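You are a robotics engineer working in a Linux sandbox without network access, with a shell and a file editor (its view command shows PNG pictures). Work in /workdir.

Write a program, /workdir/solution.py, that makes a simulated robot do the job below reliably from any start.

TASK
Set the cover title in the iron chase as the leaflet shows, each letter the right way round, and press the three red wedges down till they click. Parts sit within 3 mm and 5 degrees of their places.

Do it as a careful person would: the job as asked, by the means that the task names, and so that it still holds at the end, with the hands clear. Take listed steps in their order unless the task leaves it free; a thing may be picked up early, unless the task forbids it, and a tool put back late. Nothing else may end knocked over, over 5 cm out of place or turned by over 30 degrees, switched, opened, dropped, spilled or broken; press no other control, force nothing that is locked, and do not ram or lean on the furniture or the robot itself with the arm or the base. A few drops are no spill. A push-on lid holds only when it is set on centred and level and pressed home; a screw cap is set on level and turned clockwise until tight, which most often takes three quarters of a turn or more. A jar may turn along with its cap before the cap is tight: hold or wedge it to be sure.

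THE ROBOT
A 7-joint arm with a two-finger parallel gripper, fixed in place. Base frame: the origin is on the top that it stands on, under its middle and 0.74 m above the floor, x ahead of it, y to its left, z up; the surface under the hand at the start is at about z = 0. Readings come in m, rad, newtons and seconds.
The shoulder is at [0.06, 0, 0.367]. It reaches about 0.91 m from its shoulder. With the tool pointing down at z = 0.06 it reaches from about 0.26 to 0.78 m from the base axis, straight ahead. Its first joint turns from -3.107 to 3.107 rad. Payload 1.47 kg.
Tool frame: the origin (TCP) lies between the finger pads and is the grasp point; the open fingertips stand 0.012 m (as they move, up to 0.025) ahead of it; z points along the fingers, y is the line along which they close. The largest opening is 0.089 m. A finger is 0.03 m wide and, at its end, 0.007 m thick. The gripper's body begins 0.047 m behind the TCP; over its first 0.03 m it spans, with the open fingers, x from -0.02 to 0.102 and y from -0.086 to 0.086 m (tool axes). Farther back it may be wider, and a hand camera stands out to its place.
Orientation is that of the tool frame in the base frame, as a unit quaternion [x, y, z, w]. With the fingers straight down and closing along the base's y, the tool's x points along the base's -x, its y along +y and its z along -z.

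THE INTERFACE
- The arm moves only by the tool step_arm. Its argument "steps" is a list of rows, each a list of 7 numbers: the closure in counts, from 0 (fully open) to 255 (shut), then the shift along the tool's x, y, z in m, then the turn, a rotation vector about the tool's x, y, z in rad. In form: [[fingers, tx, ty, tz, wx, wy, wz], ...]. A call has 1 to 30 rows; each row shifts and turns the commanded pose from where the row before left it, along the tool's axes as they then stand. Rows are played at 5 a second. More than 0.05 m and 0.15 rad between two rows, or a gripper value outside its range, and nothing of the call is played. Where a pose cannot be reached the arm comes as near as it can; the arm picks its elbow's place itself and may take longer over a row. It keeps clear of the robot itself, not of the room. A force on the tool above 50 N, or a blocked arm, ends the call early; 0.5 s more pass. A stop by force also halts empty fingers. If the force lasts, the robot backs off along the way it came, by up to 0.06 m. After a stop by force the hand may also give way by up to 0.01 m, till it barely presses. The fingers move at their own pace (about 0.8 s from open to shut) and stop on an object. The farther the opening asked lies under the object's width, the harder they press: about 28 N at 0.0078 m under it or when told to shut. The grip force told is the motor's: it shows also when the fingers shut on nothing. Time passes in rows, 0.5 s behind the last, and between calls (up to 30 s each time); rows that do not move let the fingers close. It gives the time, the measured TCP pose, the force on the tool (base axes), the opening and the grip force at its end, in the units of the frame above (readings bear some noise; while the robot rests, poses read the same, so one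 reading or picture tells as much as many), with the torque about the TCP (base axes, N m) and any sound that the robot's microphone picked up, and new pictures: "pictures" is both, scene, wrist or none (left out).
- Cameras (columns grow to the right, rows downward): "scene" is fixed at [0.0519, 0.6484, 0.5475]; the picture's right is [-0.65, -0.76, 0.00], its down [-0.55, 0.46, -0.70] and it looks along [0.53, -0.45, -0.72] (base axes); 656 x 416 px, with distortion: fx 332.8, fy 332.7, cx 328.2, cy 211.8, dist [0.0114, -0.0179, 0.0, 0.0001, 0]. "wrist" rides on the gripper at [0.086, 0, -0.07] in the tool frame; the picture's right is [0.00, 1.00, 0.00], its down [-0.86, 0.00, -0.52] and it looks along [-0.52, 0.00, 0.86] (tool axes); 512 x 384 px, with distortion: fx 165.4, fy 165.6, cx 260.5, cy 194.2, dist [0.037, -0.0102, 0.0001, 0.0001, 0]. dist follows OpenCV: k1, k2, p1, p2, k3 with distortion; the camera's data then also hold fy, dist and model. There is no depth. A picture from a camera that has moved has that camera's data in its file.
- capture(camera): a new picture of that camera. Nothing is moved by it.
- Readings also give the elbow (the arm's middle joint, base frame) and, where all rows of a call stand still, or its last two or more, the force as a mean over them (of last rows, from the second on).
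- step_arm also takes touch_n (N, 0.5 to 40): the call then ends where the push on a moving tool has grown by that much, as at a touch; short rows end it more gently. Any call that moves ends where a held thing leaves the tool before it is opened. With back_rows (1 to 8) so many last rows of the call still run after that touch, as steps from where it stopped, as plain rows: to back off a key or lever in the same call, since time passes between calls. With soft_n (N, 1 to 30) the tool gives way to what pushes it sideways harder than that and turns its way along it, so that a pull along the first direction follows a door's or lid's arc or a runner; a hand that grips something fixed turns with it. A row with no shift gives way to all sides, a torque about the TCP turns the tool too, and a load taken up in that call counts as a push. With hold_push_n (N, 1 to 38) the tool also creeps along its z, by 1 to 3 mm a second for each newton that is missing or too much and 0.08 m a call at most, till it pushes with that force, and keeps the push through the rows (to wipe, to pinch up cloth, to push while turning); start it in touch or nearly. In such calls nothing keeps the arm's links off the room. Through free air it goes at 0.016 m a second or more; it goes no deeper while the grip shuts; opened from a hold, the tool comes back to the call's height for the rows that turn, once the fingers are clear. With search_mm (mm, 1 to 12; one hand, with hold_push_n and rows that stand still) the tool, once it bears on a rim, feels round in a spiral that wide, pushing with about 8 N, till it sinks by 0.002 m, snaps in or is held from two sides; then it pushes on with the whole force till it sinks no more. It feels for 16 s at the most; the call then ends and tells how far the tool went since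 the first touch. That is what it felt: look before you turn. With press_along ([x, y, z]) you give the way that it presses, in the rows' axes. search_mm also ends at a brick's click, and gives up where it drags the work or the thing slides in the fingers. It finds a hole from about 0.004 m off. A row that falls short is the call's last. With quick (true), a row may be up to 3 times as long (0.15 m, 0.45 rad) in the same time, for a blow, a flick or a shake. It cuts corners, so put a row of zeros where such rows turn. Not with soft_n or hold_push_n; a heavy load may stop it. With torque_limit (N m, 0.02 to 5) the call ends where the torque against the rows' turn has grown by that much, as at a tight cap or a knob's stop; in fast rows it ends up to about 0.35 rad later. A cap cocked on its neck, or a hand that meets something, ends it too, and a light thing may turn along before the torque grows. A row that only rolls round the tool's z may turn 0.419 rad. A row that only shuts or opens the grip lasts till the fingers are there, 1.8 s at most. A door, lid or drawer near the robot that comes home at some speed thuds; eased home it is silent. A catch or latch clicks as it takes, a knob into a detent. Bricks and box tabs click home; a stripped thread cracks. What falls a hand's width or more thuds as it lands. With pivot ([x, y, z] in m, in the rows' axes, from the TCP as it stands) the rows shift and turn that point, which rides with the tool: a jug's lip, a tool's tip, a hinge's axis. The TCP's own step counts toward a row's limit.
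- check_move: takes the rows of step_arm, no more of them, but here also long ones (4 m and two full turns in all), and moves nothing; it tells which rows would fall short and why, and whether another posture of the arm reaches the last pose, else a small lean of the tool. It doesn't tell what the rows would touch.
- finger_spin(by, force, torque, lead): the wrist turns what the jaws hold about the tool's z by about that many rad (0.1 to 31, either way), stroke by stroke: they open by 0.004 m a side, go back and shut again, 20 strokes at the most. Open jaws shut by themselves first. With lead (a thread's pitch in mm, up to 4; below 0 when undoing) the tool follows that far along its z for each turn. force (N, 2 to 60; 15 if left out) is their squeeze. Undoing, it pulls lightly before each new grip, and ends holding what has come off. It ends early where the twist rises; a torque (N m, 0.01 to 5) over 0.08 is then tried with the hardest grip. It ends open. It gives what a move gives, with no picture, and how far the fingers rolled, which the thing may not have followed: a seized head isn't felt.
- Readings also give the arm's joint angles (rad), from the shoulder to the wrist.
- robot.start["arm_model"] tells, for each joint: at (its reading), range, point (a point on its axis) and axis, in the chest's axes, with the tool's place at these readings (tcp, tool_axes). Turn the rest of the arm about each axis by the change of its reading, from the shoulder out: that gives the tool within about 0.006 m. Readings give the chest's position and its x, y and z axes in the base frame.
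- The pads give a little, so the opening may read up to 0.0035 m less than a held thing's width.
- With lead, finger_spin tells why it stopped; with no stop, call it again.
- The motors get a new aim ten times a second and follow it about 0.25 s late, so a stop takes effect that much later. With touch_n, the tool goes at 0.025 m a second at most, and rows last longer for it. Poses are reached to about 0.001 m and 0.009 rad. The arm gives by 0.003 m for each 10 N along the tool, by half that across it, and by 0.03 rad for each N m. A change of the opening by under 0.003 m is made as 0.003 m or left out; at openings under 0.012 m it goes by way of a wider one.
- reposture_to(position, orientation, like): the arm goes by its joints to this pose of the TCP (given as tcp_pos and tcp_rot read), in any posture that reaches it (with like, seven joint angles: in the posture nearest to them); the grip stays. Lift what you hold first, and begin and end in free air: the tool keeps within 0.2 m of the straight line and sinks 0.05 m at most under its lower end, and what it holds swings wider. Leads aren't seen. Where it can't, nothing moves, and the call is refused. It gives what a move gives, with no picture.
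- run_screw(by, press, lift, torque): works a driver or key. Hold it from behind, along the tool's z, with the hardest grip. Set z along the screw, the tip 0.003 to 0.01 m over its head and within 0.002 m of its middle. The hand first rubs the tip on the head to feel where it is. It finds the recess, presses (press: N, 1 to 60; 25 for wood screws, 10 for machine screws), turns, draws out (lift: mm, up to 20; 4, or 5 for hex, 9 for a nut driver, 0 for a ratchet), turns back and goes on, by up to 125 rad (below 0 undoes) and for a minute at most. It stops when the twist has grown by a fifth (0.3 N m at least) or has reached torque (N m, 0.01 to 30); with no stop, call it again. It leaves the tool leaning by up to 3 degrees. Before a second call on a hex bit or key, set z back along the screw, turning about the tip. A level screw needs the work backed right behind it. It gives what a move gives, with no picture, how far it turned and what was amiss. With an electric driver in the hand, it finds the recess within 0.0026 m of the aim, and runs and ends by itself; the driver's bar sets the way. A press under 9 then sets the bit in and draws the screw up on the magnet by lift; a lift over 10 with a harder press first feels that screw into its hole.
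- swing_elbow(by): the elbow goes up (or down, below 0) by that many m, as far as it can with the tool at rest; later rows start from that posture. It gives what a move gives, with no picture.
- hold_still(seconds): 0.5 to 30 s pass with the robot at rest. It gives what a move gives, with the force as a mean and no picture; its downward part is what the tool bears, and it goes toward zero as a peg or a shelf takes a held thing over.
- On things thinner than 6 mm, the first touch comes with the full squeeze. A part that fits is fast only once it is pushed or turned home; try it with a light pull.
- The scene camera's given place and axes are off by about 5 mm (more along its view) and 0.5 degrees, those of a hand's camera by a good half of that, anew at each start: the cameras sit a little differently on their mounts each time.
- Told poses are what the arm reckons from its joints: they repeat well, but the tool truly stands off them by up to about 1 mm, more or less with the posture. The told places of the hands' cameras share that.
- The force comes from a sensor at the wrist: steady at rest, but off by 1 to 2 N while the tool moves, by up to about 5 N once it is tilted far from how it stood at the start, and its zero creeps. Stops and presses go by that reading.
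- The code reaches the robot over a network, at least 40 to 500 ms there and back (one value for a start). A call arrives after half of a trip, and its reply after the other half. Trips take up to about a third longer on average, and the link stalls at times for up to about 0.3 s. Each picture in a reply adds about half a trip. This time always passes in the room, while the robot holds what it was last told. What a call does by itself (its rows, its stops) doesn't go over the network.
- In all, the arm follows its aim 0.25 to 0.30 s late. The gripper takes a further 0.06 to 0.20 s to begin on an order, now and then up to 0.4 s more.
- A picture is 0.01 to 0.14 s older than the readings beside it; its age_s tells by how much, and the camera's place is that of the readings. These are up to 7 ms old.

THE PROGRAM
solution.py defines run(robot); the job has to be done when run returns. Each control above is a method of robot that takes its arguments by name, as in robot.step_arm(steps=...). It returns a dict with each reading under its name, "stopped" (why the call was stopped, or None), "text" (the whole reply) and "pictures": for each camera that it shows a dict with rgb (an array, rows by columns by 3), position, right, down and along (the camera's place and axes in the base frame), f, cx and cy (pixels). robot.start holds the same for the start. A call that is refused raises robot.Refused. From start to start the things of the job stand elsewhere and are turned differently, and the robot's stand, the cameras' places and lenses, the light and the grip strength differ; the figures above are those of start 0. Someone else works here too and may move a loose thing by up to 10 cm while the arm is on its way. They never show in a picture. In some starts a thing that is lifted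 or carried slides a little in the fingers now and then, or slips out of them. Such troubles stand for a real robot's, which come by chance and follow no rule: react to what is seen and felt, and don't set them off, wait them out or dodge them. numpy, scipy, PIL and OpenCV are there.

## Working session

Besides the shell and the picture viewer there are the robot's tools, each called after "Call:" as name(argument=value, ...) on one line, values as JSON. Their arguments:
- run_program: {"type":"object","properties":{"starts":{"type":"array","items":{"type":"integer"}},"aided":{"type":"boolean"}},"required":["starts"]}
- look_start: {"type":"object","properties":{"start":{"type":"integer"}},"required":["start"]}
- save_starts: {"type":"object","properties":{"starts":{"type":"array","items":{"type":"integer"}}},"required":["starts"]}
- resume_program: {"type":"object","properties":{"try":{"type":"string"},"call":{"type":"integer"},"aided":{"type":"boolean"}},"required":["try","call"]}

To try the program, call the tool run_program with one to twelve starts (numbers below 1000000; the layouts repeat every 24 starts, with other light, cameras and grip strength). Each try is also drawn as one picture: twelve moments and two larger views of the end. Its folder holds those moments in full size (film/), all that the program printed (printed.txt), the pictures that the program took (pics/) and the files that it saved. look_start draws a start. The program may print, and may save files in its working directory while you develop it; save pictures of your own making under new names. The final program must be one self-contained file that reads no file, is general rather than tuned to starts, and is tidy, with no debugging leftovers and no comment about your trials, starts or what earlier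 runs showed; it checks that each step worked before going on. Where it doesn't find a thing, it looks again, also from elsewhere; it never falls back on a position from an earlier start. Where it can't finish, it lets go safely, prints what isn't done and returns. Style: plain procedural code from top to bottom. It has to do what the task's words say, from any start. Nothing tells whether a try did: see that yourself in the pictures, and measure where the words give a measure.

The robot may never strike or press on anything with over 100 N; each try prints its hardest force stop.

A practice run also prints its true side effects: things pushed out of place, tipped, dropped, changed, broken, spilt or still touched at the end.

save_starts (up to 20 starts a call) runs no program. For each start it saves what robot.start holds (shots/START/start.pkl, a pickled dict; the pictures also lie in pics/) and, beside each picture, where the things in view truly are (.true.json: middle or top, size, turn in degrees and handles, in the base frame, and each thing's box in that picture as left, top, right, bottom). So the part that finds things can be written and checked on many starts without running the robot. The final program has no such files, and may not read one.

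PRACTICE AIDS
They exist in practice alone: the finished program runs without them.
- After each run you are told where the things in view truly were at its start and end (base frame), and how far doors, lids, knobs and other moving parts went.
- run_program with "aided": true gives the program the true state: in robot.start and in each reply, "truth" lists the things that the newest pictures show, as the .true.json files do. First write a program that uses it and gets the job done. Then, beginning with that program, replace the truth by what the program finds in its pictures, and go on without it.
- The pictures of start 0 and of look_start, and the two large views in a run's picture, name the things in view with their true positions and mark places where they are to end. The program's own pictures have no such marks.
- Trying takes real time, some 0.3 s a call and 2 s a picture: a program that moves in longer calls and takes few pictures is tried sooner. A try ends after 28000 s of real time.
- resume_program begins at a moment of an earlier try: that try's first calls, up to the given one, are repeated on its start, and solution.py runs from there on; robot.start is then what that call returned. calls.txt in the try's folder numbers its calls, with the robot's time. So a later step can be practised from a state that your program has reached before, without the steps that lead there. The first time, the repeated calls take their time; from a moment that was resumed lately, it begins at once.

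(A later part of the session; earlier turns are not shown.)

```bash
cd /workdir && ls && wc -l src/*.py
```

```text
dev
pics
runs
shots
solution.py
src
start0
tmp
   90 src/00_head.py
   82 src/10_geometry.py
  277 src/20_arm.py
  122 src/25_shapes.py
  197 src/30_sight.py
  318 src/35_find.py
  212 src/40_look.py
  286 src/45_grips.py
  230 src/50_hand.py
  151 src/60_run.py
 1965 total
```

```bash
cd /workdir && cat src/00_head.py src/10_geometry.py src/20_arm.py
```

```text
"""Set the cover title in the iron chase as the leaflet shows and lock it with the wedges."""
from functools import lru_cache
from itertools import product
from types import SimpleNamespace as Record

import cv2
import numpy as np
from scipy.linalg import block_diag
from scipy.sparse import csr_matrix
from scipy.spatial import ConvexHull
from scipy.spatial.transform import Rotation

MM = 0.001
UP = np.array([0.0, 0.0, 1.0])
FINGERS_DOWN = np.diag([1.0, -1.0, -1.0])

# The robot: first joint's axis, stand, gripper and hand camera.
SHOULDER = np.array([0.06, 0.0])
STAND = (((0.0, 0.048, 0.083), (0.278, 0.346, 0.036)),
         ((0.0, 0.0, 0.033), (0.22, 0.22, 0.066)),
         ((0.06, 0.0, 0.25), (0.125, 0.125, 0.30)))
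WIDE = 0.089
FINGER_WIDTH, FINGER_THICKNESS = 0.030, 0.007
TIP_BY_OPENING = ((0, 0.008, 0.019, 0.037, 0.054, 0.072, 0.089),
                  (0.0241, 0.0247, 0.0249, 0.0243, 0.0218, 0.0181, 0.0118))
CAMERA = np.array([0.086, 0.0, -0.07])
HAND_ROW = 305
WRIST_TURN = 2.6
CARRY_HEIGHT = 0.082

# The bench.
MAT = np.array([0.90, 0.329, 0.006])
LEAFLET = np.array([0.42, 0.30])
LEAFLET_SLOPE, LEAFLET_FOOT = np.radians(60), 0.18
WALLS = (((0.0, 0.56, 0.5), (2.0, 0.4, 1.2)), ((0.85, 0.0, 0.5), (0.4, 2.0, 1.2)))
CLUTTER = np.array([3.0, 3.0, 0.066])
CELL = 0.002

# The chase: its outside, the bed between its walls, and the ribs that guide the wedges.
CHASE = np.array([0.194, 0.147, 0.015])
BED = np.array([0.1637, 0.1171, 0.012])
LEFTWARDS, UPWARDS = np.array([-1.0, 0.0, 0.0]), np.array([0.0, 1.0, 0.0])
CHASE_LEVEL, CHASE_MATCH = 0.0135, 0.45
RIB = np.array([0.0044, 0.0095])
RIBS = ((-0.071, -0.0538), (-0.0338, -0.0538), (0.0006, -0.0538), (0.0375, -0.0538), (0.0772, -0.0182), (0.0772, 0.0364))

# The parts, in mm. A letter block has its width and the outline of its mirrored face.
BARS = {"long bar": (128.6, 15, 18), "thin strip": (128.6, 8, 18), "side bar": (98, 16, 18)}
WEDGES = {"short wedge": (31.2, 18, 19.6), "long wedge": (49.2, 18, 19.6)}
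WEDGE_SHOULDER, WEDGE_TAPER = 0.008, np.array([0.0027, 0.0031])
BLOCK_LENGTH, BLOCK_HEIGHT, RELIEF = 30, 23, 0.003
LETTERS = {
    "A": (23, "10,-12.5 2.4,12.5 -2.4,12.5 -10,-12.5 -5.6,-12.5 -3.6,-6.4 3.6,-6.4 5.6,-12.5|-2.4,-2.3 0,6 2.4,-2.3"),
    "B": (21, "9,-12.5 9,12.5 -2,12.5 -6,11 -8,6.5 -7,3 -4.5,0.6 -8,-2 -9,-6 -7,-10.7 -2,-12.5"
              "|5,2.2 -2,2.2 -4,5.3 -2,8.4 5,8.4|5,-8.4 -2.6,-8.4 -4.8,-5 -2.6,-1.9 5,-1.9"),
    "C": (22, "-9.4,-6 -6.5,-10.6 -3.3,-12.3 0,-12.8 4.3,-11.7 7.8,-8.3 9.7,-3.3 9.7,3.3 7.8,8.3 4.3,11.7 0,12.8 "
              "-3.3,12.3 -6.5,10.6 -9.2,6.5 -5.3,4.8 -2.8,7.7 0,8.7 3,7.5 5,4 5.6,0 5,-4 3,-7.5 0,-8.7 -2.8,-7.7 -5.5,-4.4"),
    "D": (21, "9.2,-12.5 9.2,12.5 0.5,12.5 -3.6,11.6 -6.9,8.6 -8.8,3.4 -8.8,-3.4 -6.9,-8.6 -3.6,-11.6 0.5,-12.5"
              "|5,-8.4 1,-8.4 -2.2,-7 -4.1,-3.8 -4.6,0 -4.1,3.8 -2.2,7 1,8.4 5,8.4"),
    "E": (20, "8.5,-12.5 8.5,12.5 -7.8,12.5 -7.8,8.4 4.3,8.4 4.3,2.2 -6.8,2.2 -6.8,-1.9 4.3,-1.9 4.3,-8.4 "
              "-8.3,-8.4 -8.3,-12.5"),
    "G": (22, "-9.6,0.8 -9.6,-8 -4.8,-11.8 0,-12.8 4.3,-11.7 7.8,-8.3 9.7,-3.3 9.7,3.3 7.8,8.3 4.3,11.7 0,12.8 "
              "-3.3,12.3 -6.5,10.6 -8.8,6.8 -5,5 -2.8,7.7 0,8.7 3,7.5 5,4 5.6,0 5,-4 3,-7.5 0,-8.7 -3,-8.1 "
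              "-5.6,-6 -5.6,-3.1 -0.8,-3.1 -0.8,0.8"),
    "I": (12, "2.1,-12.5 2.1,12.5 -2.1,12.5 -2.1,-12.5"),
    "N": (20, "-9,-12.5 -4.2,-12.5 4.9,5.5 4.9,-12.5 9,-12.5 9,12.5 4.2,12.5 -4.9,-5.5 -4.9,12.5 -9,12.5"),
    "P": (20, "8.6,-12.5 8.6,12.5 -2,12.5 -5.5,11.5 -7.8,9.2 -8.7,5 -7.8,0.6 -5.5,-2 -2,-3.2 4.4,-3.2 4.4,-12.5"
              "|4.4,0.9 -1.8,0.9 -3.8,2.2 -4.5,4.7 -3.8,7.2 -1.8,8.4 4.4,8.4"),
    "R": (22, "9.4,-12.5 9.4,12.5 -2,12.5 -5.5,11.5 -7.8,9.2 -8.6,5.5 -7.8,2 -4.2,-1.7 -9.3,-12.5 -4.6,-12.5 "
              "0.4,-3.2 5.2,-3.2 5.2,-12.5|5.2,0.9 -1.5,0.9 -3.5,2.2 -4.2,4.8 -3.5,7.2 -1.5,8.4 5.2,8.4"),
    "Y": (22, "2.1,-12.5 2.1,-2 9.3,12.5 4.6,12.5 0,2.6 -4.6,12.5 -9.3,12.5 -2.1,-2 -2.1,-12.5"),
    "*": (14, "0,8.7 -1.8,7.2 -2.3,4.9 -5.2,5.5 -6.7,4.2 -6.3,2.2 -4.5,0 -6.3,-2.2 -6.7,-4.2 -5.2,-5.5 -2.3,-4.9 "
              "-1.8,-7.2 0,-8.7 1.8,-7.2 2.3,-4.9 5.2,-5.5 6.7,-4.2 6.3,-2.2 4.5,0 6.3,2.2 6.7,4.2 5.2,5.5 2.3,4.9 1.8,7.2"),
}
SAME_WHEN_TURNED = "IN*"
LEGIBLE = 0.65

# The leaflet's two lines as they stand in the chase, and all that lies on the bench.
LINES = ("NEDRAG", "*YRAID*")
SPARE = "BCP"
STOCK = [*"".join(LINES), *SPARE, *BARS, "long bar", *WEDGES, "short wedge"]

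# Ranges of redness and of yellowness, as against the mat.
HUES = {"block": ((-0.2, 0.2), (-0.3, 0.5)), "long bar": ((0.05, 0.42), (-0.1, 0.6)),
        "thin strip": ((0.3, 1.2), (0.05, 1.0)), "side bar": ((-1.2, -0.25), (-0.5, 0.3)),
        "short wedge": ((0.45, 3.0), (-0.6, 0.1)), "long wedge": ((0.45, 3.0), (-0.6, 0.1))}


class Trouble(Exception):
    """A step did not work out."""


# ---------------------------------------------------------------- geometry

def turn(vector):
    return cv2.Rodrigues(np.asarray(vector, float))[0]


def turn_vector(matrix):
    return Rotation.from_matrix(matrix).as_rotvec()


def pose(position=(0, 0, 0), axes=np.eye(3)):
    frame = np.eye(4)
    frame[:3, :3], frame[:3, 3] = axes, position
    return frame


def flat(x, y, z, yaw=0.0):
    return pose((x, y, z), turn((0, 0, yaw)))


def inverse(frame):
    return pose(-frame[:3, :3].T @ frame[:3, 3], frame[:3, :3].T)


def carry(frame, points):
    return np.asarray(points, float) @ frame[:3, :3].T + frame[:3, 3]


def shifted(frame, vector):
    return pose(frame[:3, 3] + vector, frame[:3, :3])


def wrap(angle):
    return (angle + np.pi) % (2 * np.pi) - np.pi


def yaw_of(vector):
    return np.arctan2(vector[1], vector[0])


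def distance(a, b):
    return np.linalg.norm(a[:2, 3] - b[:2, 3])


def bearing(point):
    return yaw_of(point[:2] - SHOULDER)


def radius(point):
    return np.linalg.norm(point[:2] - SHOULDER)


def tool_axes(heading, lean=(0, 0, 0)):
    """Fingers down and the camera's side towards the heading, then leant over."""
    return turn(lean) @ turn((0, 0, heading)) @ FINGERS_DOWN


def swing(source, target):
    """The shortest turn, as a vector, that brings one direction onto another."""
    axis = np.cross(source, target)
    sine = np.linalg.norm(axis)
    return axis * np.arctan2(sine, np.dot(source, target)) / max(sine, 1e-9)


def heading_and_lean(frame):
    lean = swing(-UP, frame[:3, 2])
    return yaw_of(turn(-lean) @ frame[:3, 0]), lean


def lattice(low, high, spacing):
    """Points on the faces of a box."""
    ticks = [np.linspace(a, b, int(np.ceil(abs(b - a) / spacing)) + 1) for a, b in zip(low, high)]
    points = np.stack(np.meshgrid(*ticks), -1).reshape(-1, 3)
    return points[(np.isclose(points, low) | np.isclose(points, high)).any(1)]


def gap_to_box(points, frame, size):
    """Signed distance of each point from a box."""
    over = np.abs(carry(inverse(frame), points)) - np.asarray(size) / 2
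    return np.linalg.norm(np.maximum(over, 0), axis=-1) + np.minimum(over.max(-1), 0)


# ---------------------------------------------------------------- what the arm can reach

def tip_length(opening):
    return np.interp(opening, *TIP_BY_OPENING)


def forward(model, angles):
    """The tool's pose, the joints' axes and a point on each of them."""
    axes, points, frame = [], [], pose(model.chest)
    for axis, point, change in zip(model.axis, model.point, angles - model.at):
        axes.append(frame[:3, :3] @ axis)
        points.append(carry(frame, point))
        spin = turn(axis * change)
        frame = frame @ pose(point - spin @ point, spin)
    return frame @ model.tool, np.array(axes), np.array(points)


def posture(model, goal, bend=3.12, twist=WRIST_TURN):
    """Joint angles that reach the pose with the elbow up and no more bend in it or twist in the wrist, or None."""
    position = goal[:3, 3]
    out = np.clip(radius(position - 0.25 * goal[:3, 2]), 0.2, 0.7)
    angles = np.array([bearing(position), 2.2 * out - 0.5, 0, 3.6 - 3.3 * out, 0, 0.7,
                       wrap(bearing(position) - heading_and_lean(goal)[0])])
    ease = np.array([1, 1, 0.15, 1, 1, 1, 1])
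    for _ in range(25):
        frame, axes, points = forward(model, angles)
        error = np.r_[position - frame[:3, 3], 0.3 * turn_vector(goal[:3, :3] @ frame[:3, :3].T)]
        if np.linalg.norm(error) < 0.5 * MM:
            roomy = 0.62 < angles[3] < bend and max(abs(angles[4]) + 0.6, abs(angles[6])) < twist and angles[5] > -0.5
            return angles if roomy else None
        jacobian = np.r_[np.cross(axes, frame[:3, 3] - points).T, 0.3 * axes.T] * ease
        step = ease * (jacobian.T @ np.linalg.solve(jacobian @ jacobian.T + 1e-4 * np.eye(6), error))
        angles = np.clip(angles + step / max(1, np.abs(step).max() / 0.4), *model.limits)
    return None


def finger_boxes(opening):
    """One finger from its tip to its root, as boxes in the tool's frame."""
    tip, inner, side = tip_length(opening), opening / 2, FINGER_WIDTH / 2
    return (((-side, inner, tip - 0.026), (side, inner + FINGER_THICKNESS, tip)),
            ((-0.009, inner, tip - 0.026), (0.009, inner + 0.013, tip - 0.0075)),
            ((-side, inner, tip - 0.05), (side, inner + 0.02, tip - 0.03)),
            ((-side, min(inner, 0.025), tip - 0.10), (side, inner + 0.042, tip - 0.055)))


@lru_cache(None)
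def hand_points(opening):
    """Points on the fingertips and on the rest of the hand, in the tool's frame."""
    pieces = [lattice(*box, spacing) for box, spacing in zip(finger_boxes(opening), (0.004, 0.005, 0.01, 0.015))]
    finger, links = np.concatenate(pieces[:2]), np.concatenate(pieces[2:])
    body = np.r_[lattice((-0.022, -0.055, -0.085), (0.022, 0.055, -0.042), 0.015),
                 lattice((-0.038, -0.045, -0.15), (0.06, 0.045, -0.085), 0.025),
                 lattice((-0.042, -0.042, -0.28), (0.042, 0.042, -0.15), 0.03),
                 lattice((0.06, -0.025, -0.11), (0.103, 0.025, -0.047), 0.012)]
    mirror = [1, -1, 1]
    return np.r_[finger, finger * mirror], np.r_[links, links * mirror, body]


def fixtures(job):
    """The robot's stand, the leaflet and the walls, as boxes."""
    sheet = job.leaflet @ pose(axes=turn((LEAFLET_SLOPE, 0, 0))) @ pose((0, LEAFLET[1] / 2, -0.03))
    return [(pose(middle), np.array(size)) for middle, size in STAND] + [(sheet, np.r_[LEAFLET, 0.06])] \
        + [(job.mat @ pose(middle), np.array(size)) for middle, size in WALLS]


def obstacles(job, left_out=None):
    """The mat, the chase and the parts that lie about, as boxes."""
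    boxes = [(job.mat, MAT * (1, 1, 2))]
    if job.chase is not None:
        boxes += chase_walls(job) + [(shifted(job.chase, -BED[2] / 2 * UP), CHASE - BED[2] * UP)]
    return boxes + [box_of(thing) for thing in job.things if thing is not left_out and thing is not job.held]


def room_round(points, margins, boxes):
    """The least distance of the points from the boxes, less their margins."""
    room = 0.02
    for frame, size in boxes:
        near = (np.abs(points - frame[:3, 3]) < np.abs(frame[:3, :3]) @ size / 2 + 0.025).all(1)
        if near.any():
            room = min(room, (gap_to_box(points[near], frame, size) - margins[near]).min())
    return room


def clearance(job, tool, opening, boxes=(), load=()):
    """Room round the hand and its load: the hand's body needs more of it than the fingertips."""
    fingers, body = hand_points(round(opening, 3))
    points = carry(tool, np.r_[np.reshape(load, (-1, 3)), fingers, body])
    margins = np.r_[np.zeros(len(points) - len(body)), np.full(len(body), 0.004)]
    return min((points[:, 2] - margins).min(), room_round(points, margins, boxes),
               room_round(points, margins + 0.002, fixtures(job)))


def load_of(job):
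    """Points on the part in the hand, in the tool's frame."""
    if job.held is None:
        return ()
    return carry(inverse(job.hold), lattice(-size_of(job.held.kind) / 2, size_of(job.held.kind) / 2, 0.005))


# ---------------------------------------------------------------- moving

def tool_pose(reply):
    return pose(reply["tcp_pos"], Rotation.from_quat(reply["tcp_rot"]).as_matrix())


def between(start, goal, step):
    """Poses on the straight way from start to goal."""
    shift, spin = goal[:3, 3] - start[:3, 3], turn_vector(goal[:3, :3] @ start[:3, :3].T)
    count = int(max(1, np.ceil(np.linalg.norm(shift) / step), np.ceil(np.linalg.norm(spin) / 0.1)))
    return [pose(start[:3, 3] + shift * t, turn(spin * t) @ start[:3, :3]) for t in np.arange(1, count + 1) / count]


def leg(goal, opening=None, step=0.045, rest=1):
    """A straight move, its longest row and the still rows behind it."""
    return Record(goal=goal, opening=opening, step=step, rest=rest)


def rows_for(job, legs):
    rows, poses, frame, opening = [], [], job.aim, job.opening
    for piece in legs:
        opening = opening if piece.opening is None else piece.opening
        for following in between(frame, piece.goal, piece.step) + [piece.goal] * piece.rest:
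            change = inverse(frame) @ following
            closure = np.clip(255 * (1 - opening / WIDE), 0, 255)
            rows.append([float(v) for v in (closure, *change[:3, 3], *turn_vector(change[:3, :3]))])
            poses.append((following, opening))
            frame = following
    return rows, poses


def take_reply(job, reply, aim):
    """Note a reply, and keep the commanded pose in step with the measured one."""
    job.reply, job.tool = reply, tool_pose(reply)
    job.clicks += "snap" in str(reply.get("heard")) or "click" in str(reply.get("heard"))
    if job.held is not None:
        job.held.frame = job.tool @ inverse(job.hold)
    error = job.tool[:3, 3] - aim[:3, 3]
    twist = turn_vector(job.tool[:3, :3] @ aim[:3, :3].T)
    if np.linalg.norm(reply["contact_force"]) > 4:
        job.aim = aim
    else:
        share = 1.0 if np.linalg.norm(error) > 1.5 * MM else 0.4
        lag = 1.0 if np.linalg.norm(twist) > 0.015 else 0.4
        job.aim = pose(aim[:3, 3] + share * error, turn(lag * twist) @ aim[:3, :3])


def move(job, legs, picture=False, touch=None):
    """Play the legs. With touch, stop at that force and tell whether it came to that."""
    rows, poses = rows_for(job, legs)
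    guard = {} if touch is None else {"touch_n": touch}
    for begin in range(0, len(rows), 30):
        end = min(begin + 30, len(rows))
        wanted = "wrist" if picture and end == len(rows) else "none"
        reply = job.robot.step_arm(steps=rows[begin:end], pictures=wanted, **guard)
        aim, job.opening = poses[end - 1]
        short = "out of reach" in reply["text"]
        take_reply(job, reply, tool_pose(reply) if reply["stopped"] or short else aim)
        if touch is not None and "force" in (reply["stopped"] or ""):
            return True
        if reply["stopped"] or short:
            raise Trouble(reply["stopped"] or "a pose is out of reach")
    return False


def set_fingers(job, opening, picture=False):
    row = [float(np.clip(255 * (1 - opening / WIDE), 0, 255)), 0, 0, 0, 0, 0, 0]
    reply = job.robot.step_arm(steps=[row] * (1 + (opening != job.opening)), pictures="wrist" if picture else "none")
    job.opening = opening
    take_reply(job, reply, job.aim)


def roomier(job, frame, draw, lift):
    """The pose, lifted and drawn away from the robot's stand and the walls."""
    inward = carry(job.mat, [np.clip(carry(inverse(job.mat), frame[:3, 3])[0], -0.3, 0.3), 0, 0])
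    inward[:2] += (inward[:2] - SHOULDER) * max(0, 0.33 / radius(inward) - 1)
    way = (inward - frame[:3, 3]) * [1, 1, 0]
    return shifted(frame, way * min(1, draw / max(np.linalg.norm(way), MM)) + lift * UP)


def arc(start, goal):
    """Poses round the robot from start to goal; the wrist goes the way that its joint allows."""
    ends = [np.r_[bearing(frame[:3, 3]), radius(frame[:3, 3]), frame[2, 3], lean,
                  np.clip(wrap(bearing(frame[:3, 3]) - heading), -WRIST_TURN, WRIST_TURN)]
            for frame in (start, goal) for heading, lean in [heading_and_lean(frame)]]
    return [pose((*(SHOULDER + out * np.array([np.cos(angle), np.sin(angle)])), z), tool_axes(angle - wrist, lean))
            for angle, out, z, *lean, wrist in np.linspace(*ends, 5)]


def sweep_of(model, start, end):
    """The tool's poses as the joints go evenly from one posture to another."""
    count = int(np.linalg.norm((end - start) * (20, 20, 20, 16, 10, 10, 6))) + 3
    return [forward(model, angles)[0] for angles in np.linspace(start, end, count)]


def route(job, goal):
    """Stops, with their joint angles, by which the hand gets to the goal through free air; None if there are none."""
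    boxes, load, opening = obstacles(job) + [(pose(), CLUTTER)], load_of(job), job.reply["opening"]
    least = min(0.008, *(clearance(job, frame, opening, boxes, load) - 2 * MM for frame in (job.aim, goal)))

    def is_free(start, end):
        path = sweep_of(job.model, start, end)
        points = np.array([frame[:3, 3] for frame in path])
        return np.linalg.norm(points - np.linspace(points[0], points[-1], len(path)), axis=1).max() < 0.16 \
            and points[:, 2].min() > points[[0, -1], 2].min() - 0.035 \
            and all(clearance(job, frame, opening, boxes, load) > least for frame in path[1:-1])

    for draw, lift in ((0, 0.03), (0.06, 0.05), (0.06, 0), (0, 0.10), (0.12, 0.10), (0.06, 0.16)):
        frames = arc(*(roomier(job, frame, draw, lift) for frame in (job.aim, goal))) + [goal]
        ahead = [(frame, posture(job.model, frame, 3.15, 3.0)) for frame in frames]
        if ahead[-1][1] is None:
            raise Trouble("a pose is out of reach")
        ahead, stops = [stop for stop in ahead if stop[1] is not None], [(job.aim, np.array(job.reply["joint angles"]))]
        while ahead:
            index = next((i for i in range(len(ahead))[::-1] if is_free(stops[-1][1], ahead[i][1])), None)
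            if index is None:
                break
            stops.append(ahead[index])
            ahead = ahead[index + 1:]
        if not ahead:
            return stops[1:]
    return None


def travel(job, goal, opening=None, picture=False):
    """Go to a pose above the things on the bench. The arm goes by its joints, and so keeps its elbow up."""
    opening = job.opening if opening is None else opening
    if opening < job.opening:
        set_fingers(job, opening)
    stops = route(job, goal)
    for _ in range(3):
        if stops is None:
            move(job, [leg(roomier(job, job.aim, 0.04, 0.05), step=0.015)])
            stops = route(job, goal)
    if stops is None:
        raise Trouble("there is no free way for the hand")
    for frame, angles in stops:
        try:
            reply = job.robot.reposture_to(position=frame[:3, 3].tolist(), like=angles.tolist(),
                                           orientation=Rotation.from_matrix(frame[:3, :3]).as_quat().tolist())
        except job.robot.Refused:
            path = sweep_of(job.model, np.array(job.reply["joint angles"]), angles)
            move(job, [leg(passing, step=0.02, rest=0) for passing in path[1:-1]] + [leg(frame, step=0.02)])
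            continue
        take_reply(job, reply, tool_pose(reply) if reply["stopped"] else frame)
        if reply["stopped"]:
            raise Trouble(reply["stopped"])
    if picture or opening != job.opening:
        set_fingers(job, opening, picture)


def rise(job):
    """Straight up to where the hand and its load are over all things."""
    points = np.r_[np.reshape(load_of(job), (-1, 3)), hand_points(round(job.reply["opening"], 3))[0]]
    lack = 0.05 - carry(job.aim, points)[:, 2].min()
    if lack > MM:
        move(job, [leg(shifted(job.aim, lack * UP), step=0.008)])


def viewpoint(job, target, height, ahead, heading=None, firm=0.02):
    """A free pose whose camera is that high, with the target that far ahead of the fingers."""
    if heading is None:
        heading = heading_and_lean(job.aim)[0]
    outward = np.r_[(target[:2] - SHOULDER) / radius(target), 0]
    options = product(np.linspace(-np.pi, np.pi, 17)[1:], (0, 0.25, -0.25, -0.5), (0, -0.03, 0.03, -0.06, -0.1),
                      (0, 0.04, 0.08))
    for swerve, lean, slide, extra in sorted(options, key=lambda o: firm * abs(o[0]) + 0.15 * abs(o[1])
                                            + abs(o[2]) + 1.1 * o[3]):
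        axes = tool_axes(heading + swerve, lean * np.cross(outward, UP))
        depth = (height + extra - target[2] + (axes @ ((ahead + slide, 0, 0) - CAMERA))[2]) / -axes[2, 2]
        tool = pose(target - axes @ (ahead + slide, 0, depth), axes)
        lowest = carry(tool, np.concatenate(hand_points(WIDE)))[:, 2].min()
        if ahead + slide < 0.115 and lowest > 0.045 and clearance(job, tool, WIDE, obstacles(job)) > 0.01 \
                and posture(job.model, tool, bend=2.9) is not None:
            return tool
    raise Trouble("no place to look from")
```

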